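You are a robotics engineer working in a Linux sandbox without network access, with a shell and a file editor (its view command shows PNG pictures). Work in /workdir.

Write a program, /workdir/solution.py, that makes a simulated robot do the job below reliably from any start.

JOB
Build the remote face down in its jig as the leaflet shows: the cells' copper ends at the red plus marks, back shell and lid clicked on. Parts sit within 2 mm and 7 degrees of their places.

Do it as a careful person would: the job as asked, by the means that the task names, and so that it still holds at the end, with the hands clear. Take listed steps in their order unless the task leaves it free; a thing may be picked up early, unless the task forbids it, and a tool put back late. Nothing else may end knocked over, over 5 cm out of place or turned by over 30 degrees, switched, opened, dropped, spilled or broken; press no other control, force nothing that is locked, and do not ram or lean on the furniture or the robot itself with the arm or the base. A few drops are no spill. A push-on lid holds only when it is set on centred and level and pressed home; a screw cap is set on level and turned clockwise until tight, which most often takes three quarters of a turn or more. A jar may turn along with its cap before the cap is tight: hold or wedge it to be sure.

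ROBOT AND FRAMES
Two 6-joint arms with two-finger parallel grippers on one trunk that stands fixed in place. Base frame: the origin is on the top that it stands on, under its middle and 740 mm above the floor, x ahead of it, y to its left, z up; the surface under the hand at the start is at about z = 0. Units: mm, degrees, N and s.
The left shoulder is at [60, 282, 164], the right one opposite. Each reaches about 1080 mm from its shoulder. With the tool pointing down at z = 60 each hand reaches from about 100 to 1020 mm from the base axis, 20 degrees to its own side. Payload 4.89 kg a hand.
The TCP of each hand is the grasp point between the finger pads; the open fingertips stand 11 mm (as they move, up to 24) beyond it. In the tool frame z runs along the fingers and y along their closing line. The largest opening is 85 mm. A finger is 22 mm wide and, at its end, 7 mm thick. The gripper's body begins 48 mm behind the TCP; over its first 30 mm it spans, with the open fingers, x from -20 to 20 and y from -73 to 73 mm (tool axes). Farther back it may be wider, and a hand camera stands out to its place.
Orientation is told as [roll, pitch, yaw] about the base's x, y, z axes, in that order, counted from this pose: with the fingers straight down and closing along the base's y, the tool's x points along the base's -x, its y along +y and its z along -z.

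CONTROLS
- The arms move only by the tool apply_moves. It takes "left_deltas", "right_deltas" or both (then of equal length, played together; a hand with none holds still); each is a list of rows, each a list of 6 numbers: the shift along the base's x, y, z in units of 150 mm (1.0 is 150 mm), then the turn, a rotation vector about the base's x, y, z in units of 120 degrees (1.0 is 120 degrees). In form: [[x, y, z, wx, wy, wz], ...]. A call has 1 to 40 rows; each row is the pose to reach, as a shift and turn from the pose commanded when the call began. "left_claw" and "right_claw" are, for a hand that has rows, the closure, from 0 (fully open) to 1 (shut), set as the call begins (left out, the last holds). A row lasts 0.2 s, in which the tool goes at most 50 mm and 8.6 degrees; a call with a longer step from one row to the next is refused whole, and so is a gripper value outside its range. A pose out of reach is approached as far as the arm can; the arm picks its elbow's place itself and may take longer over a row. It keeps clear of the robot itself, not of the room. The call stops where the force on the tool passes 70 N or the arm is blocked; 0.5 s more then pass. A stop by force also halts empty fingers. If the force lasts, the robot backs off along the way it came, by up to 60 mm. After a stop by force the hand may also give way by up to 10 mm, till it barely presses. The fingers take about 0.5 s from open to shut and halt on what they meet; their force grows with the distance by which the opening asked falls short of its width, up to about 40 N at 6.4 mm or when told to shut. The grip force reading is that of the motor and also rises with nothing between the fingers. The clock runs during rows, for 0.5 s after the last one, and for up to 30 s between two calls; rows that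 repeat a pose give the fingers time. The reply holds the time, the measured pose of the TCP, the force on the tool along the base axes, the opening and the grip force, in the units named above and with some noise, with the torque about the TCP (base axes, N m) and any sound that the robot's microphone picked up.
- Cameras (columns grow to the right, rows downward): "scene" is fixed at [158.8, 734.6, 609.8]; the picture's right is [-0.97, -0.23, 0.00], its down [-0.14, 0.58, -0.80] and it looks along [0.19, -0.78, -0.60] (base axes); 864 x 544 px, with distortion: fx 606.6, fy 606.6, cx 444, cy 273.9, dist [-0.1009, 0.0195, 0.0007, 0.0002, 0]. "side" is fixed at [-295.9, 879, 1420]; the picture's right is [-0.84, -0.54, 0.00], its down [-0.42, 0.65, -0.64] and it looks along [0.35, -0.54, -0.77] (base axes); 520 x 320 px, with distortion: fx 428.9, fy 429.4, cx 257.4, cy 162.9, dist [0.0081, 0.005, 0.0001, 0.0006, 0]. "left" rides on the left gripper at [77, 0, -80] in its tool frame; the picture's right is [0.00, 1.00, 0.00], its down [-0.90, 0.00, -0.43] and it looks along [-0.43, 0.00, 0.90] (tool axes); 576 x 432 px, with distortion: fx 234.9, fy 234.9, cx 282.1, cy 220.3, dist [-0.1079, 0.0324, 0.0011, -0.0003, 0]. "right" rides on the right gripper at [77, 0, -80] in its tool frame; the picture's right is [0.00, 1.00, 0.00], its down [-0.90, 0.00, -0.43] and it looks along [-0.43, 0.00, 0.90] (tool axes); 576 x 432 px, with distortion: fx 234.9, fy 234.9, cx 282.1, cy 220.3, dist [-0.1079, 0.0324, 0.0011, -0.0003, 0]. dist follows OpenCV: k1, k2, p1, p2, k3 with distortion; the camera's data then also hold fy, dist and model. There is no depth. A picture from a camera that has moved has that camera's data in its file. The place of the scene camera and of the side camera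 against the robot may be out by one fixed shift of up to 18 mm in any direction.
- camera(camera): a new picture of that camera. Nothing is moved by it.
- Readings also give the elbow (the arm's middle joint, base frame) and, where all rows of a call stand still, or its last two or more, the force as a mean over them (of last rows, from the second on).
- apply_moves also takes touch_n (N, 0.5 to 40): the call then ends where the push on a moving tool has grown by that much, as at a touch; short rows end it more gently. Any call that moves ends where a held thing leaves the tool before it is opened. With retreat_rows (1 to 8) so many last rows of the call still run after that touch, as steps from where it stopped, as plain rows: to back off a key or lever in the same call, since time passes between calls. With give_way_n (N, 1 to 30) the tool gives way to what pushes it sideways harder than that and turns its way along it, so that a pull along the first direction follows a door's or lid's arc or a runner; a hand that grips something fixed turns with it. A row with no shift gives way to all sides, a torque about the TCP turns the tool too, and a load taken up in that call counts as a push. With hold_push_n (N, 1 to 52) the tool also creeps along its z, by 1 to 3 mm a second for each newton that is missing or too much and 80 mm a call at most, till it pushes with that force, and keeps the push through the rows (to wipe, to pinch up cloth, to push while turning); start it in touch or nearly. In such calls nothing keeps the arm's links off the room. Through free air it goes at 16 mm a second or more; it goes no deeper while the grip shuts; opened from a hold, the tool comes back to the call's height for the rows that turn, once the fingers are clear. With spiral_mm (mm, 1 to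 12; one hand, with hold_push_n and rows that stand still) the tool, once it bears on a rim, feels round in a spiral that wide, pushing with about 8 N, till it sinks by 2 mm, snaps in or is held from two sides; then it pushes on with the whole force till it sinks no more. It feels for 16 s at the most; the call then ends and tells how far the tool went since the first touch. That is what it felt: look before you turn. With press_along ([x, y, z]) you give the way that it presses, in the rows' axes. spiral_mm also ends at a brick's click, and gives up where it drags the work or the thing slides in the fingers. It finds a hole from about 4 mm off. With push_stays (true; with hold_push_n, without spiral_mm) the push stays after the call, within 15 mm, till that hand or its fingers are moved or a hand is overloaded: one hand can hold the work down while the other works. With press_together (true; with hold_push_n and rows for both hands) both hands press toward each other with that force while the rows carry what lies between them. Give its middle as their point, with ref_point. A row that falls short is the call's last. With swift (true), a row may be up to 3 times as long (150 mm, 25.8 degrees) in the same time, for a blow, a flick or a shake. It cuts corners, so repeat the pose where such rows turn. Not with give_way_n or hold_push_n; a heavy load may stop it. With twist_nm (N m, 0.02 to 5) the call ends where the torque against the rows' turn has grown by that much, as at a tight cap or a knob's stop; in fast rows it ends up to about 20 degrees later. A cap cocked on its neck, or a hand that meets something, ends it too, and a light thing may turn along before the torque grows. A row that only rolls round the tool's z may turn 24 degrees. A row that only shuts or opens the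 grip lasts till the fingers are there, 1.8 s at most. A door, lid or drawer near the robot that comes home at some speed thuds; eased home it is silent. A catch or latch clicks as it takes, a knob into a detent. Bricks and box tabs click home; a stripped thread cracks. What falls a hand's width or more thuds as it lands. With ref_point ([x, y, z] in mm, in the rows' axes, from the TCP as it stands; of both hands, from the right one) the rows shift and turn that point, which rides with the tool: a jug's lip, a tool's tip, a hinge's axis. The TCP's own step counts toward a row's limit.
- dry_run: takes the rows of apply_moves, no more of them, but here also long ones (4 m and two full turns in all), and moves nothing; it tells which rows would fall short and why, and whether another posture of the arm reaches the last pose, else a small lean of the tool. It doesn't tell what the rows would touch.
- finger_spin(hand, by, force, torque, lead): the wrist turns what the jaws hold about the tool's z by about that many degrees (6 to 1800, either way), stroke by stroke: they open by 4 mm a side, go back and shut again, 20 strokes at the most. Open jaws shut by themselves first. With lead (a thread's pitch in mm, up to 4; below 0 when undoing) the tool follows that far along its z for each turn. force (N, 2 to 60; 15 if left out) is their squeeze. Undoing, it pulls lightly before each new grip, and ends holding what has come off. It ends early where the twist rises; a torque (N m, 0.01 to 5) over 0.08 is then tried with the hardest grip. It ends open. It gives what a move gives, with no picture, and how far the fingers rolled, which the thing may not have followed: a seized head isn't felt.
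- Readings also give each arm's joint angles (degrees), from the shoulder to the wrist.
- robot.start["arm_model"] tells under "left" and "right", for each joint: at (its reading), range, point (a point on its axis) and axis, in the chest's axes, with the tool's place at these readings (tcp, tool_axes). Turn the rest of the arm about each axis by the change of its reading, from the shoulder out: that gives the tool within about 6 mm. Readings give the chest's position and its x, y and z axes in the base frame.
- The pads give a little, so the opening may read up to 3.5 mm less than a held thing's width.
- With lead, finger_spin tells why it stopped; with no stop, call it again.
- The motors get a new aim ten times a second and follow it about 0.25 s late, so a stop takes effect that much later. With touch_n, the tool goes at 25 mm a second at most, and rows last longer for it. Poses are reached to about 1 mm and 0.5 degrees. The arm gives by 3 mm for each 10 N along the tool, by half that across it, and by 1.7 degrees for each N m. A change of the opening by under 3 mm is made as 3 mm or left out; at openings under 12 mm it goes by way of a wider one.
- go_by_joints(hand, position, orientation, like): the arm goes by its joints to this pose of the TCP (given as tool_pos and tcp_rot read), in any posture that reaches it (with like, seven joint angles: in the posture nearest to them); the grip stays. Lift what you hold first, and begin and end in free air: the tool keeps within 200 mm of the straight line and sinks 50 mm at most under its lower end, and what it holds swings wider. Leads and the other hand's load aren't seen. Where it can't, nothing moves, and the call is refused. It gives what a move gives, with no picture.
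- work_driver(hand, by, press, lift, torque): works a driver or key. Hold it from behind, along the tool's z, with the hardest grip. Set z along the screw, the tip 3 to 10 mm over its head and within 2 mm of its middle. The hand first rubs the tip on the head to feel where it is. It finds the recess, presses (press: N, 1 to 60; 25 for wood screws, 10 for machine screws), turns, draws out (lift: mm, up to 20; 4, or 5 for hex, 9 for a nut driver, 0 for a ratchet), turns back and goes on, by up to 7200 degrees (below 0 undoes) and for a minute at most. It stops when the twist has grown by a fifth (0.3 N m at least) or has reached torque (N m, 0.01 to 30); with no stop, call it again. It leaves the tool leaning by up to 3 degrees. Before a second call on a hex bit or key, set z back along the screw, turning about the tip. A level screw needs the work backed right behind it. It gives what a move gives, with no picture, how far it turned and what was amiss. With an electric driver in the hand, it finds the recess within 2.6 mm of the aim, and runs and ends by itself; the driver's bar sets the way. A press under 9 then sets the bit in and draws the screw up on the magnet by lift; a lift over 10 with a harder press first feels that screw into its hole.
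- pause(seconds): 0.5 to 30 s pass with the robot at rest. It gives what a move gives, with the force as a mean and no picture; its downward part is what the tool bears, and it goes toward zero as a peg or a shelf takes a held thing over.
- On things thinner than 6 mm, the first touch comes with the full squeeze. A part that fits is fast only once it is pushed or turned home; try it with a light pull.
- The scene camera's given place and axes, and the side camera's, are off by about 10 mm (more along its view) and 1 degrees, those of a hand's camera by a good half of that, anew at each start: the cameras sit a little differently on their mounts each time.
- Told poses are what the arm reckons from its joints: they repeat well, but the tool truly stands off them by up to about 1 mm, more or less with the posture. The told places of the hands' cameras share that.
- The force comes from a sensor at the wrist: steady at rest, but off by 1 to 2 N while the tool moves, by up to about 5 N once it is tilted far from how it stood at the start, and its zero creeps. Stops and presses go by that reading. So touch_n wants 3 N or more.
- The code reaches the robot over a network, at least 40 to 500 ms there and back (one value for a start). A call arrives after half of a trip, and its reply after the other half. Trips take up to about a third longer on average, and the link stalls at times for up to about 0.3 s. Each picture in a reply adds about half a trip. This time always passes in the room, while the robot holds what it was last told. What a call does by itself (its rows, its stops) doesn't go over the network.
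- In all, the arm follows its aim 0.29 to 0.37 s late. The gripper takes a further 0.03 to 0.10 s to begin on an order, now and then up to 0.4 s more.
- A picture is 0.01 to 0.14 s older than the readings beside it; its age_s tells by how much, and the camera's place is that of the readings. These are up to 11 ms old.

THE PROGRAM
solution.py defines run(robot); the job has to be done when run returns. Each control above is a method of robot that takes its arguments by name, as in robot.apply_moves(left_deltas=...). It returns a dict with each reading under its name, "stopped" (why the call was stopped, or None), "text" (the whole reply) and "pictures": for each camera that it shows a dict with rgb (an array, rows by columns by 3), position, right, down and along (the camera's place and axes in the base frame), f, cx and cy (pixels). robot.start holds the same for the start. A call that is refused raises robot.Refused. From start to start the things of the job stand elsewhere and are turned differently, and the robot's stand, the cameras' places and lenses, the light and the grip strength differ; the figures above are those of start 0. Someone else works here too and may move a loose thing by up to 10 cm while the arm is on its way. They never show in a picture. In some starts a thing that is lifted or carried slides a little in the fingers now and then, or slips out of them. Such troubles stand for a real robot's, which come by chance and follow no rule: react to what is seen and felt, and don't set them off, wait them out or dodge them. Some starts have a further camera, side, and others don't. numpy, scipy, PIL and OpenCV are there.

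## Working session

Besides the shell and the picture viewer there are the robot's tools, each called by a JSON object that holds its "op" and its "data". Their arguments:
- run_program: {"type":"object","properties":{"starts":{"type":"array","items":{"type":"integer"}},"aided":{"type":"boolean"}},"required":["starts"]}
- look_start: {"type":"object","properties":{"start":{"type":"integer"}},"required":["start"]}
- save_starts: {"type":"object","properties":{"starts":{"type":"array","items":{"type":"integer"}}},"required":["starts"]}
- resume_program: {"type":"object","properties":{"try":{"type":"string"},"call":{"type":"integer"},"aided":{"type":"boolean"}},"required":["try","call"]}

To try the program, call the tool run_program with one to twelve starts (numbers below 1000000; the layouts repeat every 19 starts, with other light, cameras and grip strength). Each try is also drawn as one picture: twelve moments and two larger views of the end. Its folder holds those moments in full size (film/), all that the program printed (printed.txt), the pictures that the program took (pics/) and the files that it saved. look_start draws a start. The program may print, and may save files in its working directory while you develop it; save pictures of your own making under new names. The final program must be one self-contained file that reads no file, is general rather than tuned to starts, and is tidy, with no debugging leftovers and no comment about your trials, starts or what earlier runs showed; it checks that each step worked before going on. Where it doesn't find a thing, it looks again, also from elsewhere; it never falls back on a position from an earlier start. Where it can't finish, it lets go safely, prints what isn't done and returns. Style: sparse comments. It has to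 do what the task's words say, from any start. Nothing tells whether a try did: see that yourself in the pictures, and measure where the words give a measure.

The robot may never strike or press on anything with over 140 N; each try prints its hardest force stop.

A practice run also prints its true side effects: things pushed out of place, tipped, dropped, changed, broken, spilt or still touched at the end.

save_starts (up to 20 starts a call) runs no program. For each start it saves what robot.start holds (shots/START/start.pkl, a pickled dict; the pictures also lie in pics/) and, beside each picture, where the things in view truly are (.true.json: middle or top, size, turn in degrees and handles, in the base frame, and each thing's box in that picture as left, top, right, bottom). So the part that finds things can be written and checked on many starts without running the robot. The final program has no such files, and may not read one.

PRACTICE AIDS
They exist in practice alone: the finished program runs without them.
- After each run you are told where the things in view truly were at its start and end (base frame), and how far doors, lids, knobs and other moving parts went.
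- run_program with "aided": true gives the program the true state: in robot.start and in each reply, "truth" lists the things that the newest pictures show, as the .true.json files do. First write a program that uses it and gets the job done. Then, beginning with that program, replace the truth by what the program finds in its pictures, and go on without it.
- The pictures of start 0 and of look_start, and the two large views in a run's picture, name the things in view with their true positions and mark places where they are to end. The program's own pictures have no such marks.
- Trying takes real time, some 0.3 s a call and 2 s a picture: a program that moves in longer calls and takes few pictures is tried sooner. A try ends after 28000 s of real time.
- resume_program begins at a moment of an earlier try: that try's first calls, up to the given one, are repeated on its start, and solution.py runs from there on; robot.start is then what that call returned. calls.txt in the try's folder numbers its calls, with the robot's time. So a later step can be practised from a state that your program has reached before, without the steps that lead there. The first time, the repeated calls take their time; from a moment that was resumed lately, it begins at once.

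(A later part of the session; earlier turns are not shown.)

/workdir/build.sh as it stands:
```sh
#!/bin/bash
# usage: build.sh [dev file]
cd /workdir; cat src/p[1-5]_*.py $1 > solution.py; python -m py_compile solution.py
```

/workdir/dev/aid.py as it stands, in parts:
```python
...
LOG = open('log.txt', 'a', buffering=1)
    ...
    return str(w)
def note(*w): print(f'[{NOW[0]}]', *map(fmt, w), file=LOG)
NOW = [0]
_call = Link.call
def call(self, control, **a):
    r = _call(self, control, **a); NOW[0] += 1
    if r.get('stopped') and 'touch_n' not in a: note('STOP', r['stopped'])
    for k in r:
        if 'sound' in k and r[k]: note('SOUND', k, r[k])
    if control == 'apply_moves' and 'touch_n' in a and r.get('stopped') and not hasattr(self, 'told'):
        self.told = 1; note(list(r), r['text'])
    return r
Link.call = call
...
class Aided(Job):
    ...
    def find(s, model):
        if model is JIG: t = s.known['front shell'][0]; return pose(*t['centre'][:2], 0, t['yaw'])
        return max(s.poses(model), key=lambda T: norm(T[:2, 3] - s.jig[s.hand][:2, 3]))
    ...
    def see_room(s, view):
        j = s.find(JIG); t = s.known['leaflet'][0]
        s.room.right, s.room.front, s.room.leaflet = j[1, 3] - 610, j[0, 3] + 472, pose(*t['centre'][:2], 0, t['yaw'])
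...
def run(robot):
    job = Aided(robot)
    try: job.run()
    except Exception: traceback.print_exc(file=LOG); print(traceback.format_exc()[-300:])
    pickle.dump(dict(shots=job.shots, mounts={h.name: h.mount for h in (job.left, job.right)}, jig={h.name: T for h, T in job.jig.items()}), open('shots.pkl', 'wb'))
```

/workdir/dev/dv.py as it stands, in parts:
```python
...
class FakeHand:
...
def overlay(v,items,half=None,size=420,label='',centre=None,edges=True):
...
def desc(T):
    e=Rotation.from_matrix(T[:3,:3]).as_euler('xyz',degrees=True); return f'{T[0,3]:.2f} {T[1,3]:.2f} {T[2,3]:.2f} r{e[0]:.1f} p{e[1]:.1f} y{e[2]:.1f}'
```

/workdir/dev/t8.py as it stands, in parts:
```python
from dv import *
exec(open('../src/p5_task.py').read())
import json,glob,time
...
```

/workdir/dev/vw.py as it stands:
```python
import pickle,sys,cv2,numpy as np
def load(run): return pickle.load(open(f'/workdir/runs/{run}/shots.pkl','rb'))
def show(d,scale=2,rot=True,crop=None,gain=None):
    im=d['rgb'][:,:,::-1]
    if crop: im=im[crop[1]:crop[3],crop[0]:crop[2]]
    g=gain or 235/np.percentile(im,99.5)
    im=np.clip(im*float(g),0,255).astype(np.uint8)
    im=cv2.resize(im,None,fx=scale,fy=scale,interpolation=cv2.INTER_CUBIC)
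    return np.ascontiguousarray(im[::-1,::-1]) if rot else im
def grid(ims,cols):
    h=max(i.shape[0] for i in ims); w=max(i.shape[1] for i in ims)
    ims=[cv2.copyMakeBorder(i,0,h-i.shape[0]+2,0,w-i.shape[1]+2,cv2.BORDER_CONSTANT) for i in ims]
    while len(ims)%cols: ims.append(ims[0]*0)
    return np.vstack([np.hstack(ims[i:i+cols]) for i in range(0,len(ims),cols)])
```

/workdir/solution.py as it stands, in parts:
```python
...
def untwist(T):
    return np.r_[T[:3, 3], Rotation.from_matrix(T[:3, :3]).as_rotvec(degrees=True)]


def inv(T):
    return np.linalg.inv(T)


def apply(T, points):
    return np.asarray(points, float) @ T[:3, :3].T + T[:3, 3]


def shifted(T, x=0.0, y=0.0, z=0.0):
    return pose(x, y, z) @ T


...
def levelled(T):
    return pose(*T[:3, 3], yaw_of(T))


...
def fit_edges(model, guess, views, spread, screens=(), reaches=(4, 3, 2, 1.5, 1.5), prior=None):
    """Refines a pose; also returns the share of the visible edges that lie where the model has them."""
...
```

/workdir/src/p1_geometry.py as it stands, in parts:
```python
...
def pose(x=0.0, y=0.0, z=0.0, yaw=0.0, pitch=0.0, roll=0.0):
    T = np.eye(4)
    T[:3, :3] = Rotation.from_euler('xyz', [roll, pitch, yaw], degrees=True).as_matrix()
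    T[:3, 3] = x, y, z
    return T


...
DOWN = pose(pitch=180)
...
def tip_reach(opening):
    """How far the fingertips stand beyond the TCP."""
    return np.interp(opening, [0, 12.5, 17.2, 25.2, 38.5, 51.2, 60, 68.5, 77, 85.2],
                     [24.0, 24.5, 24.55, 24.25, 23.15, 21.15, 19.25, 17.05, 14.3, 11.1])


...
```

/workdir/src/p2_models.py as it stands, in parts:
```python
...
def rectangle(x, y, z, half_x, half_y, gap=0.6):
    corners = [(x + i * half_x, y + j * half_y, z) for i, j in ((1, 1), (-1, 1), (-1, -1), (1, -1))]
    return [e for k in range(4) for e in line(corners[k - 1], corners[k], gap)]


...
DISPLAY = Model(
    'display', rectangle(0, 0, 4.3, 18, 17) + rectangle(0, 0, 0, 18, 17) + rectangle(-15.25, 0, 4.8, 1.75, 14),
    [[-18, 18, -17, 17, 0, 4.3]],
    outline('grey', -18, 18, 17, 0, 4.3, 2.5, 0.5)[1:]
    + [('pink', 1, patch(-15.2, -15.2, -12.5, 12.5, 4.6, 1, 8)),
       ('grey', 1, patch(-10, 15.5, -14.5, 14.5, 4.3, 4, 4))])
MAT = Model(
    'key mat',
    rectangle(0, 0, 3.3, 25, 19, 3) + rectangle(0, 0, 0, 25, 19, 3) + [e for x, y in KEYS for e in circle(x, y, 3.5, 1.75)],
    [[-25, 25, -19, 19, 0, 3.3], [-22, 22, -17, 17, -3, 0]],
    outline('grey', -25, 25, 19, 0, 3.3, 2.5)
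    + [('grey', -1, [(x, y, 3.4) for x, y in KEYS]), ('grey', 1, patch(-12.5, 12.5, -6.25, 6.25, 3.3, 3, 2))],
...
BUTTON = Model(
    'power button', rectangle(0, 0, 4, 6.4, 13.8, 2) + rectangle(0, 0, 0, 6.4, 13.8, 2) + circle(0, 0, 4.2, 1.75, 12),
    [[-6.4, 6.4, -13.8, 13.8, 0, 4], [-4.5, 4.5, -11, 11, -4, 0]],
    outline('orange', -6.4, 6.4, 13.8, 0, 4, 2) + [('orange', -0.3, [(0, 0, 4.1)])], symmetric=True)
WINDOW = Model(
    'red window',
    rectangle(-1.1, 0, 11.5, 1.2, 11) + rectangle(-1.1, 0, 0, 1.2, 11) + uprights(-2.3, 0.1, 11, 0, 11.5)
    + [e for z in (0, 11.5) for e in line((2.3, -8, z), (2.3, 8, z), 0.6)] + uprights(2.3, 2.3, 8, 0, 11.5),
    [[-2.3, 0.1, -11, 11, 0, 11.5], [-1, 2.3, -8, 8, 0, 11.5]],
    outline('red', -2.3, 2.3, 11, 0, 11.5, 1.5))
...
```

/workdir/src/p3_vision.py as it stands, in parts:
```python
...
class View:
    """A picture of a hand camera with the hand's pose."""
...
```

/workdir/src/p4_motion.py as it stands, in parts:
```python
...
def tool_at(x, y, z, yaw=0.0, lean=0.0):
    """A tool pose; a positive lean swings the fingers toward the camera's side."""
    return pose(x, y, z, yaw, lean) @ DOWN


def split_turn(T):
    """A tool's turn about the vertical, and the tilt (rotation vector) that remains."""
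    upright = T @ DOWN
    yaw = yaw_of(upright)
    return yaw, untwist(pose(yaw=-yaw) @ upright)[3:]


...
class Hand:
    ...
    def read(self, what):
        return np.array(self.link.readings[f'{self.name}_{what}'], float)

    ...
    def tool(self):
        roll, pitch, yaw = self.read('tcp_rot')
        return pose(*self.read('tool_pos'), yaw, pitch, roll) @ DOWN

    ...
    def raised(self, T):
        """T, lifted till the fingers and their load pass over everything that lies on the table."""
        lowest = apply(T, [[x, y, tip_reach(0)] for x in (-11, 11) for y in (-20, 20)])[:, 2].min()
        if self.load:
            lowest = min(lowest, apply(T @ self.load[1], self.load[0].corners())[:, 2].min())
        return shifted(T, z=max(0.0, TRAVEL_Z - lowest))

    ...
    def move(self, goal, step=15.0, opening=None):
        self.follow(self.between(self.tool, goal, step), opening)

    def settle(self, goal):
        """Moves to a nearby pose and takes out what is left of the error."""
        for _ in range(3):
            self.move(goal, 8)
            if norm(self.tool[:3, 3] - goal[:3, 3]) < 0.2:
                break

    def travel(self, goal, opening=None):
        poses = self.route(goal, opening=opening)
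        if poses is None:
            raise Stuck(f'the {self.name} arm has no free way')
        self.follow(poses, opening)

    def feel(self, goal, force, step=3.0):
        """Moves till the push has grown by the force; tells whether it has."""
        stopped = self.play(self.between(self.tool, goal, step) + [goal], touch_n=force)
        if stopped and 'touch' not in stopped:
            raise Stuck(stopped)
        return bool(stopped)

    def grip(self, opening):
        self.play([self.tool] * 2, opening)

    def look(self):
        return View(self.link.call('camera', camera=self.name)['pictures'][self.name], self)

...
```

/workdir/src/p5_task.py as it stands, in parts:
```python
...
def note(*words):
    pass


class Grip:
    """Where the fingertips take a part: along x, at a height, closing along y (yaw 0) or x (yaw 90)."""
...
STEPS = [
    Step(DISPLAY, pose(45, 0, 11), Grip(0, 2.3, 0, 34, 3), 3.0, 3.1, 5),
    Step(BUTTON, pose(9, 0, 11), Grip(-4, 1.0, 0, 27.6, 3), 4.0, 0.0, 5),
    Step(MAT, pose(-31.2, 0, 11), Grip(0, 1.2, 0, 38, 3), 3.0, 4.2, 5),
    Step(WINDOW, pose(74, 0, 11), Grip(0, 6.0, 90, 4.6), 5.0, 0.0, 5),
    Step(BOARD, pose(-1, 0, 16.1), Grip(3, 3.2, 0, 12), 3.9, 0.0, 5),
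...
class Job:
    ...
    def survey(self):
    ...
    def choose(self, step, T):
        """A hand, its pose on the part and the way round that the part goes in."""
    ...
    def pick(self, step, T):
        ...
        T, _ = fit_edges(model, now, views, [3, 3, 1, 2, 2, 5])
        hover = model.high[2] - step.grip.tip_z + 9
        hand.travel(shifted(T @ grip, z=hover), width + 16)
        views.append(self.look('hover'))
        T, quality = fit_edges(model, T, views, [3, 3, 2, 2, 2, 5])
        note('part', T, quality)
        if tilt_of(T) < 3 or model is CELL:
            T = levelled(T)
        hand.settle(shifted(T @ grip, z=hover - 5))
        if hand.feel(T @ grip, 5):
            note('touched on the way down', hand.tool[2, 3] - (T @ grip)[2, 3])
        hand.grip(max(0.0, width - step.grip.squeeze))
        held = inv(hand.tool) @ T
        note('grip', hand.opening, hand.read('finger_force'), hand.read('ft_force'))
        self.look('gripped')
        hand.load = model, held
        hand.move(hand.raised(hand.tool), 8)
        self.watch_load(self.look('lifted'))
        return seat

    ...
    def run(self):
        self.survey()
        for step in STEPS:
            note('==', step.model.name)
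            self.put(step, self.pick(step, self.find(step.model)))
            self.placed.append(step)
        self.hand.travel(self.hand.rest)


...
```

```bash
cd /workdir; ls -l --time-style=full-iso runs/009_start0/pics | sed -n '2,3p;$p'; ls -l --time-style=full-iso runs/009_start7/pics | sed -n '2,3p;$p'; cat >> dev/dv.py <<'E'
def loadrun(run):
    D=pickle.load(open(f'/workdir/runs/{run}/shots.pkl','rb')); H={n:FakeHand(n,m) for n,m in D['mounts'].items()}; V=[]
    for s in D['shots']:
        h=H[s['name']]; h.tool=s['tool']; h.opening=s['opening']; v=View(s['picture'],h); v.tag=s['tag']; v.s=s; v.step=s['step']; V.append(v)
    return V,D
def truth(v,name): return [t for t in v.s.get('truth',[]) if name in t['name']]
E
cd dev; python - <<'E'
from dv import *
ims=[]
for run in ('009_start0','009_start7'):
    V,D=loadrun(run)
    for v in V:
        if v.tag=='gripped':
            t=truth(v,['display','button','mat','window'][v.step])[0]
            print(run,v.step,desc(v.tool@DOWN),v.opening,'tip',round(v.tool[2,3]-tip_reach(v.opening),2),t['centre'],t['foot_top_z'],t['tilt'])
            m=[DISPLAY,BUTTON,MAT,WINDOW][v.step]
            ims.append(overlay(v,[(m,pose(*t['centre'],t['yaw'])@pose(*-m.middle))],half=55,size=500,edges=False))
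cv2.imwrite('../tmp/a.png',grid(ims,3))
E
```

```text
-rw-r--r-- 1 agent agent    272 1970-01-01 00:00:00.000000000 +0000 000_left.json
-rw-r--r-- 1 agent agent 358772 1970-01-01 00:00:00.000000000 +0000 000_left.png
-rw-r--r-- 1 agent agent 285706 1970-01-01 00:00:00.000000000 +0000 169_right.png
-rw-r--r-- 1 agent agent    272 1970-01-01 00:00:00.000000000 +0000 000_left.json
-rw-r--r-- 1 agent agent 276925 1970-01-01 00:00:00.000000000 +0000 000_left.png
-rw-r--r-- 1 agent agent 272304 1970-01-01 00:00:00.000000000 +0000 093_right.png
009_start0 0 301.80 210.60 45.40 r-0.3 p0.1 y125.1 31.2 tip 21.65 [301.0, 211.0, 19.0] [17.0, 22.0] 0
009_start0 1 218.00 332.10 48.50 r-0.5 p0.3 y124.7 24.8 tip 24.24 [222.0, 329.0, 21.0] [17.0, 26.0] 3
009_start0 2 258.30 274.00 46.00 r-0.6 p-0.2 y124.6 35.5 tip 22.6 [261.0, 276.0, 23.0] [15.0, 31.0] 15
009_start0 3 441.10 87.10 31.10 r0.0 p-0.1 y-3.8 4.5 tip 6.92 [440.0, 87.0, 6.0] [0.0, 12.0] 0
009_start7 0 262.30 193.60 44.70 r-0.5 p-0.0 y121.2 31.2 tip 20.95 [262.0, 194.0, 20.0] [17.0, 22.0] 1
009_start7 1 186.80 319.90 44.70 r0.2 p-0.1 y121.9 28.0 tip 20.68 [190.0, 316.0, 21.0] [17.0, 25.0] 0
```

View /workdir/tmp/a.png

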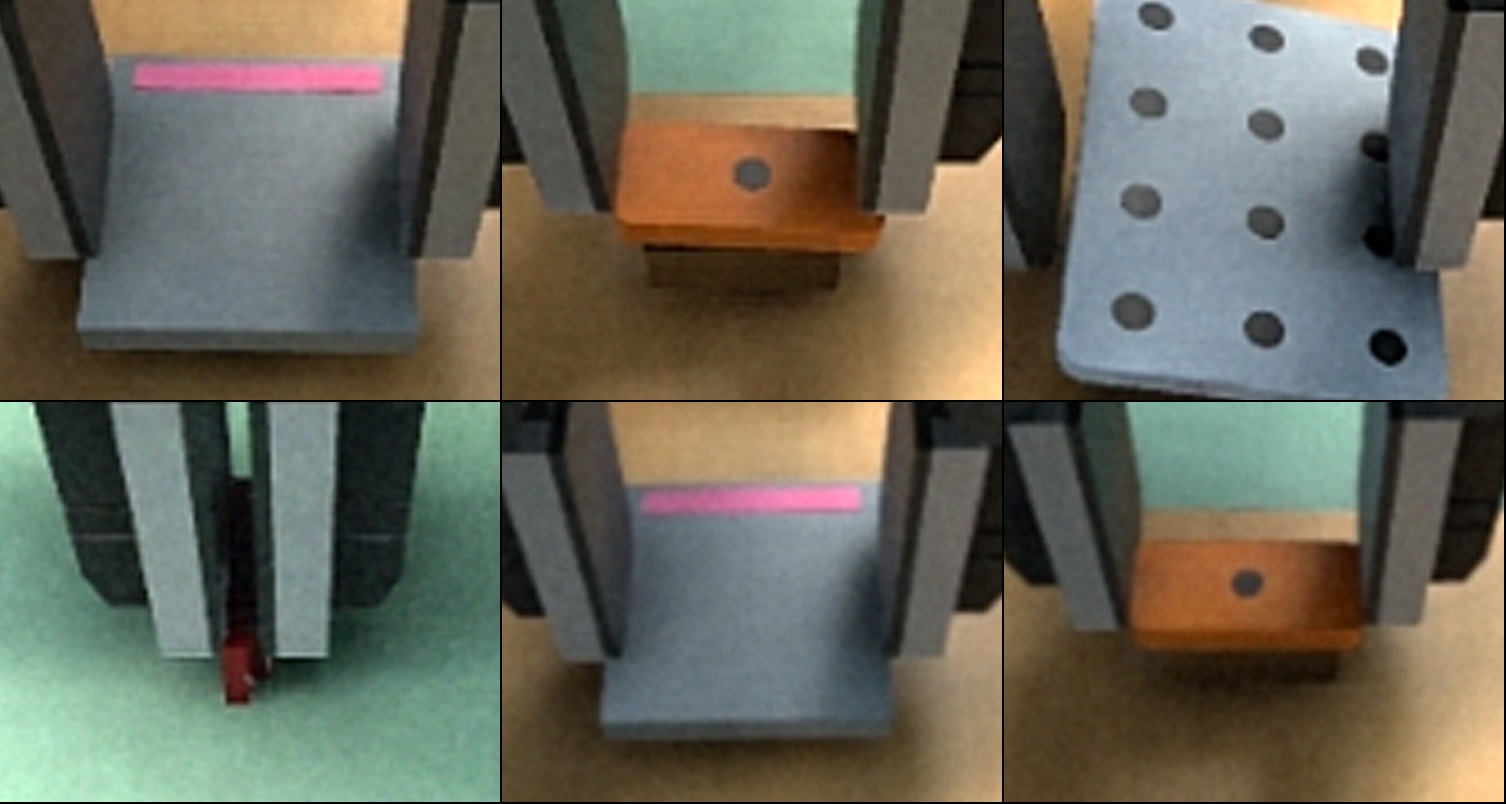

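```bash
cd /workdir; sed -i "s/if stopped and 'touch' not in stopped:/if stopped and 'as much as was asked' not in stopped:/" src/p4_motion.py
python - <<'E'
s=open('dev/aid.py').read()
s=s.replace("def note(*w): print(f'[{NOW[0]}]', *map(fmt, w), file=LOG)","import time\nT0 = time.time()\ndef note(*w): print(f'[{NOW[0]}]', *map(fmt, w), *([f'(wall {time.time() - T0:.0f}s, {time.time() % 10000:.0f})'] if w[0] == '==' else []), file=LOG)")
s=s.replace("""    if control == 'apply_moves' and 'touch_n' in a and r.get('stopped') and not hasattr(self, 'told'):
        self.told = 1; note(list(r), r['text'])
""","""    for l in r.get('text', '').splitlines():
        if l.split(':')[0] not in r and not l.startswith('stopped') and control == 'apply_moves': note('TEXT', l)
""")
s=s.replace("""    try: job.run()
""","""    try:
        if 'RESUME' in globals():
            R = RESUME; NOW[0] = R['call']
            for h in (job.left, job.right): h.mount = np.array(R['mounts'][h.name]); job.jig[h] = np.array(R['jig'][h.name])
            job.hand = min((job.left, job.right), key=lambda h: h.tool[2, 3]); job.placed = STEPS[:R['placed']]
            for t in R['known']:
                if t['name'] not in job.known or t['name'] == 'small black cell' and len(job.known[t['name']]) < 2: job.known.setdefault(t['name'], []).append(t)
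            job.see_room(None)
            globals().get('experiment', lambda j: j.build())(job)
        else: job.run()
        note('==', 'end')
""")
open('dev/aid.py','w').write(s)
s=open('src/p5_task.py').read()
s=s.replace("""        self.survey()
        for step in STEPS:
""","""        self.survey()
        self.build()

    def build(self):
        for step in STEPS[len(self.placed):]:
""")
open('src/p5_task.py','w').write(s)
E
cat > dev/res.py <<'E'
"""res.py RUN CALL PLACED > appended to solution.py"""
import sys,pickle
run,call,placed=sys.argv[1],int(sys.argv[2]),int(sys.argv[3])
D=pickle.load(open(f'/workdir/runs/{run}/shots.pkl','rb')); K={}
for s in D['shots']:
    if s['call']<=call or not K:
        new={}
        for t in s.get('truth',[]): new.setdefault(t['name'],[]).append({k:t[k] for k in('name','centre','yaw')})
        for k,v in new.items():
            if len(v)>=len(K.get(k,[])): K[k]=v
print('RESUME =',dict(call=call,placed=placed,mounts={k:v.tolist() for k,v in D['mounts'].items()},jig={k:v.tolist() for k,v in D['jig'].items()},known=[t for v in K.values() for t in v]))
E
cat > dev/x1.py <<'E'
def experiment(job):
    h = job.hand
    for step in STEPS[:3]:
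        m, w = step.model, step.grip.width
        T = job.find(m); grip, seat = job.choose(step, T)
        h.travel(h.raised(T @ grip), w + 16); v = [job.look('aside')]
        h.move(shifted(T @ grip, z=12)); v.append(job.look('hover'))
        T, q = fit_edges(m, T, v, [3, 3, 2, 1, 1, 5]); T = levelled(T); note('part', T, q)
        top = apply(T, [0, 0, m.high[2]]); yaw = split_turn(T @ grip)[0]
        h.grip(0); h.settle(tool_at(*top + [0, 0, 27], yaw)); t = h.feel(tool_at(*top + [0, 0, 21], yaw), 3, 1)
        zt = h.tool[2, 3] - 24; note('top by touch', t, zt, 'vision', top[2], h.read('ft_force'))
        h.move(shifted(T @ grip, z=12)); h.grip(w + 8)
        for overlap, under in ((4.5, 3), (3.5, 3), (3.5, 1), (2.5, 1), (2.5, 3), (1.7, 1)):
            U = T @ grip; U[2, 3] = top[2] - overlap + tip_reach(w)
            h.settle(U); z0 = h.tool[2, 3]
            h.grip(w + 3.5); o1 = h.opening; h.grip(w - under)
            note(m.name, 'overlap', overlap, 'under', under, 'open', o1, h.opening, 'F', h.read('finger_force'), 'dz', h.tool[2, 3] - z0, h.read('ft_force'))
            ok = h.opening > w - under + 0.7
            h.grip(w + 8)
            if not ok: break
        h.move(shifted(h.tool, z=15))
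E
./build.sh "dev/aid.py dev/x1.py"; python dev/res.py 009_start0 30 0 >> solution.py; sed -n 26,34p runs/009_start0/calls.txt
```

```text
26 56.7 s camera
27 61.2 s apply_moves
28 61.4 s camera
29 64.2 s apply_moves
30 64.4 s camera
31 64.8 s dry_run
32 71.0 s apply_moves
33 71.2 s camera
34 74.7 s apply_moves
```

{"op": "resume_program", "data": {"try": "009_start0", "call": 30, "aided": true}}

```text
start 0: the program ran to its end; ended at 231 s after 123 calls; force stops 0; side effects: none; picture: runs/010_start0/film.png
truly, at the start (base frame, mm): display middle [301.0, 211.0, 19.0], turned -56.0 degrees; key mat middle [258.0, 274.0, 20.0], turned -56.0 degrees; orange power button middle [221.0, 328.0, 21.0], turned -56.0 degrees; red window middle [440.0, 88.0, 6.0], turned -94.0 degrees; circuit board middle [345.0, 280.0, 22.0], turned -56.0 degrees; contact plate middle [140.0, -91.0, 5.0], turned 159.0 degrees; small black cell middle [216.0, -332.0, 19.0], turned -83.0 degrees; small black cell middle [226.0, -416.0, 19.0], turned -83.0 degrees; back shell middle [288.0, -298.0, 19.0], turned -83.0 degrees; battery lid middle [409.0, -425.0, 6.0], turned -156.0 degrees; leaflet middle [613.0, -26.0, 133.0], turned -86.0 degrees; left parts board middle [306.0, 265.0, 9.0], turned -56.0 degrees
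truly, at the end (base frame, mm): display middle [302.0, 211.0, 19.0], turned -55.0 degrees; key mat middle [258.0, 275.0, 20.0], turned -55.0 degrees; orange power button middle [226.0, 331.0, 21.0], turned -56.0 degrees; red window middle [440.0, 88.0, 6.0], turned -94.0 degrees; circuit board middle [345.0, 280.0, 22.0], turned -56.0 degrees; contact plate middle [140.0, -91.0, 5.0], turned 159.0 degrees; small black cell middle [216.0, -332.0, 19.0], turned -83.0 degrees; back shell middle [288.0, -298.0, 19.0], turned -83.0 degrees; battery lid middle [409.0, -425.0, 6.0], turned -156.0 degrees; left parts board middle [306.0, 265.0, 9.0], turned -56.0 degrees; front shell middle [278.0, -45.0, 14.0], turned -90.0 degrees
```

```bash
cd /workdir; ls runs; cut -c1-200 runs/010*/log.txt
```

```text
002_start10
003_start0
004_start0
005_start0
006_start0
007_start0
008_start12
008_start18
008_start3
008_start9
009_start0
009_start7
010_start0
[35] part <301.9 211.1 17.7 r0.0 p0.0 y-55.4> 0.73
[40] top by touch True 22.40 vision 21.98 [0.3 0.5 1.3]
[47] display overlap 4.50 under 3 open 38.00 34.00 F 18.4 dz -0.10 [-0.3 -0.4  1.2]
[53] display overlap 3.50 under 3 open 37.20 34.00 F 18.3 dz -0.10 [-0.2  0.9  0.2]
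[59] display overlap 3.50 under 1 open 37.20 34.00 F 2.2 dz -0.10 [0.4 0.9 0.1]
[65] display overlap 2.50 under 1 open 37.50 34.00 F 3.9 dz 0.00 [0.  0.6 0.7]
[71] display overlap 2.50 under 3 open 37.50 34.00 F 18.6 dz -0.10 [-0.2  0.3  0.8]
[77] display overlap 1.70 under 1 open 37.20 33.20 F 0.1 dz -0.80 [0.1 0.9 0. ]
[84] part <221.5 328.0 21.8 r0.0 p0.0 y-55.6> 0.85
[89] top by touch True 24.80 vision 25.82 [-0.4  0.7  1.4]
[96] power button overlap 4.50 under 3 open 30.80 28.00 F 18.4 dz 0.00 [ 0.1 -0.4  1. ]
[102] power button overlap 3.50 under 3 open 31.20 25.20 F 0.9 dz 0.90 [1.3 1.3 2.6]
[109] part <257.8 274.9 20.2 r0.0 p0.0 y-55.7> 0.78
[114] top by touch True 24.20 vision 23.48 [-0.1  0.2  0.7]
[121] key mat overlap 4.50 under 3 open 41.20 38.00 F 18.0 dz -0.40 [-0.3  0.5  0.7]
[127] key mat overlap 3.50 under 3 open 41.20 38.00 F 18.3 dz 0.00 [-0.4  0.4  0.2]
[133] key mat overlap 3.50 under 1 open 41.20 38.00 F 2.7 dz 0.00 [ 0.5  0.3 -0.2]
[139] key mat overlap 2.50 under 1 open 41.50 38.00 F 3.6 dz 0.00 [-0.6  0.3  0. ]
[145] key mat overlap 2.50 under 3 open 41.50 38.00 F 18.6 dz -0.30 [-0.2  0.3  0.3]
[151] key mat overlap 1.70 under 1 open 41.20 37.20 F 1.1 dz 0.90 [-0.5  1.1  1.6]
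[153] == end (wall 560s, 1082)
```

```bash
cd /workdir
python - <<'E'
s=open('src/p5_task.py').read()
s=s.replace("Grip(0, 2.3, 0, 34, 3), 3.0, 3.1, 5)","Grip(0, 0.0, 0, 34, 4), 3.0, 5.0, 5)")
s=s.replace("Grip(-4, 1.0, 0, 27.6, 3), 4.0, 0.0, 5)","Grip(-4, -0.6, 0, 28, 4), 4.0, 0.8, 5)")
s=s.replace("Grip(0, 1.2, 0, 38, 3), 3.0, 4.2, 5)","Grip(0, -1.0, 0, 38, 4), 3.0, 6.0, 5)")
s=s.replace("if hand.feel(T @ grip, 5):","if hand.feel(T @ grip, 5, opening=width + 6):")
s=s.replace("hand.settle(shifted(T @ grip, z=hover - 5))","hand.move(shifted(T @ grip, z=hover - 6))")
s=s.replace("note('grip', hand.opening,","note('grip', untwist(inv(T @ grip) @ hand.tool), hand.opening,")
open('src/p5_task.py','w').write(s)
s=open('src/p4_motion.py').read()
s=s.replace("def feel(self, goal, force, step=3.0):","def feel(self, goal, force, step=3.0, opening=None):").replace("+ [goal], touch_n=force)","+ [goal], opening, touch_n=force)")
s=s.replace("""            self.move(goal, 8)
""","""            self.move(goal, 8)
            note('settle', self.tool[:3, 3] - goal[:3, 3])
""")
open('src/p4_motion.py','w').write(s)
s=open('src/p2_models.py').read()
s=s.replace("rectangle(0, 0, 4, 6.4, 13.8, 2) + rectangle(0, 0, 0, 6.4, 13.8, 2)","rectangle(0, 0, 4, 6.5, 14, 2) + rectangle(0, 0, 0, 6.5, 14, 2)")
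open('src/p2_models.py','w').write(s)
s=open('dev/aid.py').read()
s=s.replace("    r = _call(self, control, **a); NOW[0] += 1\n","    t = time.time(); t0 = self.readings['time']; r = _call(self, control, **a); NOW[0] += 1; print(NOW[0], control, 'touch_n' in a, round(self.readings['time'] - t0, 1), round(time.time() - t, 1), file=TIMES)\n")
s=s.replace("NOW = [0]","NOW = [0]; TIMES = open('times.txt', 'a', buffering=1)")
open('dev/aid.py','w').write(s)
E
./build.sh dev/aid.py
```

```text
(no output)
```

{"op": "run_program", "data": {"starts": [0,7,10,13], "aided": true}}

```text
start 0: the program ran to its end; ended at 472 s after 303 calls; force stops 0; side effects: none; picture: runs/011_start0/film.png
truly, at the start (base frame, mm): display middle [301.0, 211.0, 19.0], turned -56.0 degrees; key mat middle [258.0, 274.0, 20.0], turned -56.0 degrees; orange power button middle [221.0, 328.0, 21.0], turned -56.0 degrees; red window middle [440.0, 88.0, 6.0], turned -94.0 degrees; circuit board middle [345.0, 280.0, 22.0], turned -56.0 degrees; contact plate middle [140.0, -91.0, 5.0], turned 159.0 degrees; small black cell middle [216.0, -332.0, 19.0], turned -83.0 degrees; small black cell middle [226.0, -416.0, 19.0], turned -83.0 degrees; back shell middle [288.0, -298.0, 19.0], turned -83.0 degrees; battery lid middle [409.0, -425.0, 6.0], turned -156.0 degrees; leaflet middle [613.0, -26.0, 133.0], turned -86.0 degrees; left parts board middle [306.0, 265.0, 9.0], turned -56.0 degrees
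truly, at the end (base frame, mm): display middle [278.0, -91.0, 13.0], turned -90.0 degrees; key mat middle [278.0, -14.0, 11.0], turned -90.0 degrees; orange power button middle [278.0, -54.0, 12.0], turned -90.0 degrees; circuit board middle [278.0, -45.0, 21.0], turned -90.0 degrees; contact plate middle [277.0, 23.0, 26.0], turned 90.0 degrees; small black cell middle [268.0, -1.0, 26.0], turned 90.0 degrees; small black cell middle [288.0, -1.0, 26.0], turned -90.0 degrees; back shell middle [278.0, -45.0, 23.0], turned -90.0 degrees; battery lid middle [278.0, 1.0, 28.0], turned -90.0 degrees

start 7: the program ran to its end; ended at 325 s after 222 calls; force stops 0; side effects: none; picture: runs/011_start7/film.png
truly, at the start (base frame, mm): display middle [263.0, 194.0, 19.0], turned -59.0 degrees; key mat middle [223.0, 260.0, 20.0], turned -59.0 degrees; orange power button middle [190.0, 316.0, 21.0], turned -59.0 degrees; red window middle [425.0, -105.0, 6.0], turned 105.0 degrees; circuit board middle [310.0, 260.0, 22.0], turned -59.0 degrees; contact plate middle [345.0, 40.0, 5.0], turned -156.0 degrees; small black cell middle [225.0, -342.0, 19.0], turned -95.0 degrees; small black cell middle [218.0, -427.0, 19.0], turned -95.0 degrees; back shell middle [302.0, -324.0, 19.0], turned -95.0 degrees; battery lid middle [502.0, -453.0, 6.0], turned 81.0 degrees; leaflet middle [614.0, -81.0, 133.0], turned -88.0 degrees; left parts board middle [271.0, 248.0, 9.0], turned -59.0 degrees; front shell middle [278.0, -45.0, 14.0], turned -90.0 degrees; right parts board middle [259.0, -365.0, 14.0], turned -95.0 degrees
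truly, at the end (base frame, mm): display middle [278.0, -90.0, 13.0], turned -89.0 degrees; key mat middle [278.0, -14.0, 11.0], turned -90.0 degrees; orange power button middle [278.0, -55.0, 12.0], turned -90.0 degrees; circuit board middle [278.0, -44.0, 21.0], turned -89.0 degrees; contact plate middle [278.0, 22.0, 26.0], turned -91.0 degrees; small black cell middle [225.0, -342.0, 19.0], turned -95.0 degrees; small black cell middle [218.0, -427.0, 19.0], turned -95.0 degrees; back shell middle [278.0, -45.0, 23.0], turned -90.0 degrees; battery lid middle [502.0, -453.0, 6.0], turned 81.0 degrees
model)))
                   ~~~~~~~~~^^^^^^^^^^^^^^^^^^^^^^^^^^^^^
  File "solution.py", line 773, in pick
    grip, seat = self.choose(step, T)
                 ~~~~~~~~~~~^^^^^^^^^
  File "solution.py", line 769, in choose
    raise Stuck('no hand reaches it')
<run_path>.Stuck: no hand reaches it

start 10: the program ran to its end; ended at 164 s after 101 calls; force stops 0; side effects: none; picture: runs/011_start10/film.png
truly, at the start (base frame, mm): display middle [283.0, 167.0, 19.0], turned -90.0 degrees; key mat middle [282.0, 244.0, 20.0], turned -90.0 degrees; orange power button middle [282.0, 309.0, 21.0], turned -90.0 degrees; red window middle [208.0, -50.0, 6.0], turned 100.0 degrees; circuit board middle [357.0, 200.0, 22.0], turned -90.0 degrees; contact plate middle [396.0, -263.0, 5.0], turned 171.0 degrees; small black cell middle [203.0, -333.0, 19.0], turned -82.0 degrees; small black cell middle [215.0, -418.0, 19.0], turned -82.0 degrees; back shell middle [275.0, -299.0, 19.0], turned -82.0 degrees; battery lid middle [567.0, -413.0, 6.0], turned -140.0 degrees; leaflet middle [585.0, -11.0, 133.0], turned -91.0 degrees; left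 parts board middle [317.0, 209.0, 9.0], turned -90.0 degrees
truly, at the end (base frame, mm): display middle [279.0, -90.0, 13.0], turned -90.0 degrees; key mat middle [278.0, -14.0, 11.0], turned -90.0 degrees; orange power button middle [279.0, -54.0, 12.0], turned -90.0 degrees; red window middle [208.0, -50.0, 6.0], turned 100.0 degrees; circuit board middle [357.0, 200.0, 22.0], turned -90.0 degrees; contact plate middle [396.0, -263.0, 5.0], turned 171.0 degrees; small black cell middle [203.0, -333.0, 19.0], turned -82.0 degrees; small black cell middle [215.0, -418.0, 19.0], turned -82.0 degrees; back shell middle [275.0, -299.0, 19.0], turned -82.0 degrees; battery lid middle [567.0, -413.0, 6.0], turned -140.0 degrees; front shell middle [279.0, -45.0, 14.0], turned -90.0 degrees; left parts board middle [317.0, 209.0, 9.0], turned -90.0 degrees; leaflet middle [585.0, -11.0, 133.0], turned -91.0 degrees; right parts board middle [242.0, -348.0, 14.0], turned -82.0 degrees
olution.py", line 833, in put
    touched = hand.feel(tool(jig, step.let_go - 0.7 * (step.let_go == 0)), 5, 1.5)
  File "solution.py", line 660, in feel
    raise Stuck(stopped)
<run_path>.Stuck: stopped in row 4 (right hand): the held thing left the tool; the commanded pose is now the measured one

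start 13: the program ran to its end; ended at 447 s after 302 calls; force stops 0; side effects: none; picture: runs/011_start13/film.png
truly, at the start (base frame, mm): display middle [235.0, 194.0, 19.0], turned -88.0 degrees; key mat middle [233.0, 271.0, 20.0], turned -88.0 degrees; orange power button middle [231.0, 336.0, 21.0], turned -88.0 degrees; red window middle [378.0, -12.0, 6.0], turned 23.0 degrees; circuit board middle [309.0, 228.0, 22.0], turned -88.0 degrees; contact plate middle [147.0, -80.0, 5.0], turned 173.0 degrees; small black cell middle [219.0, -295.0, 19.0], turned -95.0 degrees; small black cell middle [212.0, -380.0, 19.0], turned -95.0 degrees; back shell middle [297.0, -277.0, 19.0], turned -95.0 degrees; battery lid middle [440.0, -308.0, 6.0], turned -1.0 degrees; leaflet middle [553.0, 11.0, 133.0], turned -99.0 degrees; left parts board middle [269.0, 237.0, 9.0], turned -88.0 degrees; right parts board middle [253.0, -318.0, 14.0], turned -95.0 degrees
truly, at the end (base frame, mm): display middle [228.0, -40.0, 13.0], turned -90.0 degrees; key mat middle [228.0, 36.0, 11.0], turned -91.0 degrees; orange power button middle [229.0, -4.0, 12.0], turned -91.0 degrees; circuit board middle [229.0, 5.0, 21.0], turned -90.0 degrees; small black cell middle [219.0, 48.0, 26.0], turned 90.0 degrees; small black cell middle [238.0, 49.0, 26.0], turned -90.0 degrees; back shell middle [228.0, 5.0, 23.0], turned -90.0 degrees; battery lid middle [228.0, 51.0, 28.0], turned -90.0 degrees
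```

```bash
cd /workdir; grep -v "jig_in\|settle" runs/011_start0/log.txt | cut -c1-160 
```

```text
[13] calib left <277.7 -44.8 -0.5 r-0.1 p0.0 y-90.1> 0.72 [ 1.39  2.46 -5.69 -0.03 -0.17  0.15]
[26] calib right <278.2 -44.9 0.5 r-0.1 p0.0 y-89.9> 0.82 [-5.95  2.52 12.31  0.14 -0.61 -0.16]
[30] == display (wall 153s, 1381)
[35] part <301.7 210.8 18.2 r-0.3 p-1.5 y-55.1> 0.76
[38] grip [ 0.17  0.14  0.56  0.1  -0.4   0.2 ] 34.00 19.3 [0.3 0.6 1.2]
[41] held [-0.41 -0.02 -0.34 -0.    0.16 -0.31] 0.56 34.00
[43] held [-0.35 -0.1  -0.37 -0.    0.65  0.09] 0.70 34.00
[43] jig [ 0.13  0.07 -0.31 -0.01 -0.04 -0.03] 0.89
[47] down False [-0.17 -0.13  5.3  -0.02 -0.11 -0.42] [ 0.  -0.2  0.3]
[52] released [ 1.05 -0.46  3.01 -0.21  1.09  0.16] 0.58
[54] press True 0.38 [0.6 0.7 1.4]
[57] pressed [ 1.2  -0.3   2.25 -0.94 -0.99  0.34] 0.68
[57] == power button (wall 266s, 1493)
[62] part <221.4 328.0 21.3 r1.1 p0.2 y-55.8> 0.87
[65] grip [-0.23  0.19  0.03  0.4   0.    0.05] 28.00 18.6 [0.  0.8 0.8]
[68] held [-0.28  0.01 -0.27 -0.03 -1.14 -0.22] 0.73 28.00
[70] held [-0.04  0.24 -0.12  0.05 -0.49  0.26] 0.79 28.00
[70] jig [ 0.03  0.04 -0.2  -0.06 -0.07 -0.02] 0.82
[74] down False [ 0.01 -0.08  0.68 -0.04 -0.2  -0.12] [0.1 0.7 0.2]
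[79] released [ 0.23 -0.12  0.25  0.74 -0.86 -0.33] 0.93
[81] press True 0.35 [ 0.4 -0.3  1.4]
[84] pressed [ 0.52 -0.3   0.18 -0.03 -0.77  0.01] 0.94
[84] == key mat (wall 375s, 1603)
[89] part <258.2 274.6 20.9 r0.2 p-0.3 y-55.4> 0.79
[92] grip [-0.12 -0.21  0.59  0.1   0.2   0.08] 38.00 19.2 [-0.2  0.4  0.8]
[95] held [-0.5   0.34 -0.69  0.11 -0.    0.14] 0.71 38.00
[97] held [-0.23 -0.06 -0.3  -0.01  0.35 -0.14] 0.74 38.00
[97] jig [-0.09 -0.12 -0.05  0.   -0.08  0.05] 0.84
[101] down False [-0.13 -0.76  5.42 -0.03  0.18  0.3 ] [0.3 0.5 0. ]
[106] released [ 0.52  0.12  0.62 -0.1  -1.34  0.38] 0.82
[108] press True -0.18 [0.7 0.9 1. ]
[111] pressed [ 0.33  0.11  0.54  0.3  -1.23  0.26] 0.81
[111] == red window (wall 507s, 1734)
[116] part <440.5 87.4 1.0 r-0.0 p-0.9 y-93.9> 0.73
[119] grip [-0.61  0.23  0.36 -0.3   0.   -0.15] 4.50 36.9 [-0.2 -0.2  0.5]
[122] held [-0.12  0.42  0.12  0.13  0.14  0.61] 0.66 4.50
[124] held [ 0.01 -0.08  0.03 -0.09  0.32 -0.38] 0.57 4.50
[124] jig [-0.17 -0.36  0.58  0.05  0.15  0.05] 0.87
[128] down False [ 0.38 -0.15 -0.15  0.17 -0.13  0.3 ] [-1.2 -0.6  4.5]
[133] released [ 0.36 -0.51 -0.11  0.54  0.52 -1.92] 0.49
[135] press True -0.37 [ 0.6  0.3 -0.1]
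[138] pressed [-0.2  -0.33 -0.38  0.03  1.97  0.32] 0.66
[138] == circuit board (wall 658s, 1885)
[143] part <344.9 280.5 17.7 r-0.0 p-0.2 y-55.4> 0.77
[146] grip [-0.17 -0.15  0.29 -0.    0.2   0.42] 12.00 28.9 [-0.1  0.6  0.7]
[149] held [-0.29  0.23  0.01 -0.22  0.05 -0.05] 0.70 12.00
[151] held [ 0.26  0.05  0.26 -0.43 -0.18  0.14] 0.58 12.00
[151] jig [ 0.1   0.08  0.2  -0.03 -0.03  0.04] 0.81
[155] down False [ 0.25 -0.06 -0.06 -0.44  0.05 -0.35] [-1.   0.2  0.9]
[160] released [ 0.4   0.05  0.17  0.39 -0.07 -0.46] 0.83
[162] press True -0.04 [0.3 1.  0.9]
[165] pressed [ 0.66  0.13  0.73  0.22  1.93 -0.37] 0.71
[165] == back shell (wall 801s, 2029)
[170] part <288.6 -298.3 11.9 r-0.1 p0.3 y-83.2> 0.74
[173] grip [-0.34  0.22 -0.49  0.1  -0.   -0.37] 50.50 39.2 [ 0.1 -0.1  0.8]
[176] held [ 0.11 -0.25  0.42 -0.43  0.09  0.15] 0.83 50.50
[178] held [ 0.03 -0.01  0.06 -0.07 -0.07  0.01] 0.84 50.50
[178] jig [ 0.17 -0.27 -0.   -0.01  0.    0.22] 0.77
[182] down True [ 0.71  0.23  1.38 -0.01  0.17 -0.16] [0.4 0.5 1.7]
[187] released [ 0.73 -0.38  1.23 -0.47  0.26  0.02] 0.76
[189] press True 0.26 [-0.1  0.4  3.8]
[192] pressed [ 0.49 -0.03  0.51  0.28  0.88 -0.05] 0.65
[192] == contact plate (wall 982s, 2210)
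[197] part <140.2 -91.3 -0.0 r0.3 p1.5 y159.0> 0.64
[200] grip [ 0.06 -0.14  0.21 -0.3  -0.2  -0.08] 2.80 34.5 [0.6 0.  0. ]
[203] held [ 0.21 -0.13  0.02  0.24 -0.21 -0.5 ] 0.62 2.80
[205] held [ 0.03 -0.04 -0.02  0.08 -0.28  0.08] 0.58 2.80
[205] jig [ 0.33  0.03 -0.2   0.04  0.01  0.22] 0.75
[209] down False [ 0.07  0.7  -0.02  0.18 -0.24 -0.15] [0.5 0.2 0.2]
[214] released [ 0.29 -0.09  0.1  -0.04  0.21  0.36] 0.51
[216] press True -0.51 [-0.4  0.5  1.8]
[219] pressed [ 0.14 -0.31  0.18  0.33  0.1   0.34] 0.54
[219] == cell (wall 1136s, 2363)
[225] part <226.0 -416.4 18.2 r0.1 p2.1 y-85.8> 0.49
[228] grip [-0.38  0.29 -0.12  0.1  -0.2  -0.38] 10.00 19.4 [ 0.5 -0.4  0.8]
[231] held [ 0.32  0.22 -0.14  0.    1.85 -0.35] 0.66 10.00
[233] held [ 0.05 -0.25 -0.1  -0.01  0.17  0.7 ] 0.66 10.00
[233] jig [-0.66 -0.26  0.03 -0.   -0.01  0.13] 0.49
[237] down False [-0.15  0.09 -0.05 -0.3  -0.18  0.42] [ 0.1 -1.   1.6]
[242] released [-0.49  0.05 -1.11 -0.    0.49 -1.34] 0.54
[244] press True -0.44 [ 0.2 -0.3  1.6]
[247] pressed [-0.54  0.23 -0.87  0.02  0.56 -0.88] 0.51
[247] == cell (wall 1345s, 2572)
[252] part <216.4 -332.1 16.8 r-0.1 p-0.7 y-82.9> 0.57
[255] grip [-0.65  0.47 -1.44  0.3  -0.1   0.08] 10.00 34.2 [0.3 1.4 5.4]
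[258] held [ 1.08  0.09  0.   -0.    1.21  0.01] 0.64 10.00
[260] held [ 0.02 -0.01 -0.12 -0.01 -0.29 -0.07] 0.64 10.00
[260] jig [-0.49 -0.48  0.27  0.   -0.02 -0.04] 0.61
[264] down True [-0.65  0.06  6.88  0.12 -0.09  0.16] [-0.3 -0.4  1. ]
[269] released [ 0.4   0.94 -0.29  0.04 -0.69 -0.54] 0.52
[271] press True -1.00 [-0.6 -0.1  2.5]
[274] pressed [ 0.37  0.68 -0.13  0.01 -0.78 -1.52] 0.53
[274] == battery lid (wall 1485s, 2712)
[280] part <409.6 -425.3 3.5 r-0.1 p0.3 y-156.2> 0.88
[283] grip [ 0.06 -0.28  0.64 -0.2  -0.3  -0.32] 50.50 38.8 [-0.3 -0.2  1. ]
[286] held [-0.17  0.29  0.1  -0.22  0.46  0.44] 0.76 50.50
[288] held [-0.06 -0.06 -0.28 -0.02  0.29  0.29] 0.79 50.50
[288] jig [-0.25 -0.26 -0.27  0.    0.01 -0.06] 0.83
[292] down True [ 0.2  -0.27  1.23 -0.27  0.1  -0.05] [-0.5  0.3  1.7]
[297] released [ 0.57 -0.08  1.74  0.17  1.32 -0.22] 0.87
[299] press True 0.38 [0.  0.4 4. ]
[302] pressed [ 1.08 -0.47  1.58  0.29  0.78 -0.2 ] 0.85
[303] == end (wall 1707s, 2935)
```

```bash
cd /workdir
python - <<'E'
import numpy as np
L=[l.split() for l in open('runs/011_start0/times.txt')]
for key in (('camera','False'),('dry_run','False'),('apply_moves','False'),('apply_moves','True')):
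    a=np.array([(float(l[3]),float(l[4])) for l in L if (l[1],l[2])==key]); print(key,len(a),a.sum(0),np.polyfit(a[:,0],a[:,1],1).round(2))
print(' | '.join(' '.join([l[0],l[1][0],l[3],l[4]]) for l in L[10:60]))
print(' | '.join(' '.join([l[0],l[1][0],l[3],l[4]]) for l in L[275:303]))
E
grep -h settle runs/011_start0/log.txt | head -8; grep -v "jig_in\|settle" runs/011_start10/log.txt | tail -22 | head -9 | cut -c1-150; grep "==\|press \|down\|TEXT\|SOUND" runs/011_start13/log.txt | cut -c1-110
```

```text
 ** On entry to DLASCL parameter number  4 had an illegal value
 ** On entry to DLASCL parameter number  4 had an illegal value
 ** On entry to DLASCL parameter number  4 had an illegal value
 ** On entry to DLASCL parameter number  4 had an illegal value
 ** On entry to DLASCL parameter number  5 had an illegal value
 ** On entry to DLASCL parameter number  4 had an illegal value
[44] settle [-0.12  0.12  0.3 ]
[45] settle [-0.12  0.22  0.3 ]
[46] settle [ 0.18 -0.68 -0.8 ]
[71] settle [-0.56 -0.23 -0.23]
[72] settle [ 0.34 -0.03  0.87]
[73] settle [ 0.24 -0.03 -0.03]
[98] settle [0.16 0.26 0.62]
[99] settle [ 0.16 -0.64 -0.48]
[84] pressed [-0.99  0.3  -0.14  0.17 -1.24  0.  ] 0.94
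[84] == key mat (wall 370s, 1597)
[89] part <282.8 244.0 19.8 r0.1 p-0.3 y-90.1> 0.72
[92] grip [-0.24 -0.34 -0.33 -0.    0.2   0.42] 38.10 23.4 [0.2 0.1 0.6]
[95] held [-0.48  0.4  -0.58 -0.06 -0.21 -0.54] 0.75 38.10
[97] held [-0.22 -0.03 -0.24  0.01  0.72 -0.  ] 0.85 38.10
[97] jig [-0.34 -0.    0.21 -0.01 -0.07 -0.11] 0.71
Traceback (most recent call last):
  File "solution.py", line 946, in run
[30] == display (wall 145s, 1373)
[47] down False [-0.56 -0.01  5.    0.09  0.12 -0.3 ] [0.3 0.2 0.2]
[54] press True 0.50 [0.5 0.2 0.7]
[57] == power button (wall 248s, 1475)
[74] down False [ 0.19  0.21  0.31 -0.06  0.06 -0.1 ] [0.2 0.1 0.3]
[81] press True 0.16 [0.2 0.3 1. ]
[84] == key mat (wall 348s, 1576)
[101] down False [-0.48 -0.03  6.68  0.06  0.18 -0.04] [0.1 0.1 0.3]
[108] press True -0.39 [0.4 0.3 1. ]
[111] == red window (wall 454s, 1682)
[128] down True [ 0.02 -0.06  2.81  0.23 -0.21  0.14] [0.8 0.7 0.9]
[135] press True -0.23 [0.6 0.6 1.4]
[138] == circuit board (wall 605s, 1833)
[155] down True [-0.31  0.26  3.19  0.15 -0.11 -0.11] [0.4 0.  0.1]
[162] press True 0.11 [0.3 0.3 0.7]
[165] == back shell (wall 729s, 1957)
[182] down True [-0.25 -0.23  1.57 -0.08  0.54 -0.14] [0.4 0.  1.4]
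[189] press True 0.01 [-0.6  0.1  3.6]
[192] == contact plate (wall 899s, 2126)
[209] down False [ 0.3   0.48 -0.84 -0.22 -0.1   0.04] [ 0.5 -0.3  1.8]
[216] press True -0.54 [0.6 0.2 1.7]
[219] == cell (wall 1055s, 2282)
[236] down False [-0.36  0.42  0.24 -0.17 -0.    0.25] [-0.3  1.   2.2]
[243] press True -1.14 [0.  0.2 1.9]
[246] == cell (wall 1210s, 2438)
[264] down False [ 0.09  0.04  2.32  0.07 -0.27  0.27] [0.  0.3 0.1]
[271] press True -1.05 [-0.3  0.2  1.8]
[274] == battery lid (wall 1374s, 2601)
[291] down False [-0.29  0.12  1.32  0.06  0.13 -0.07] [-0.7  1.5  4.1]
[298] press True 0.42 [-0.4  1.2  3. ]
[302] == end (wall 1584s, 2811)
numpy/lib/_polynomial_impl.py:674: RuntimeWarning: invalid value encountered in divide
  lhs /= scale
Traceback (most recent call last):
  File "<stdin>", line 4, in <module>
numpy.linalg.LinAlgError: SVD did not converge in Linear Least Squares
```

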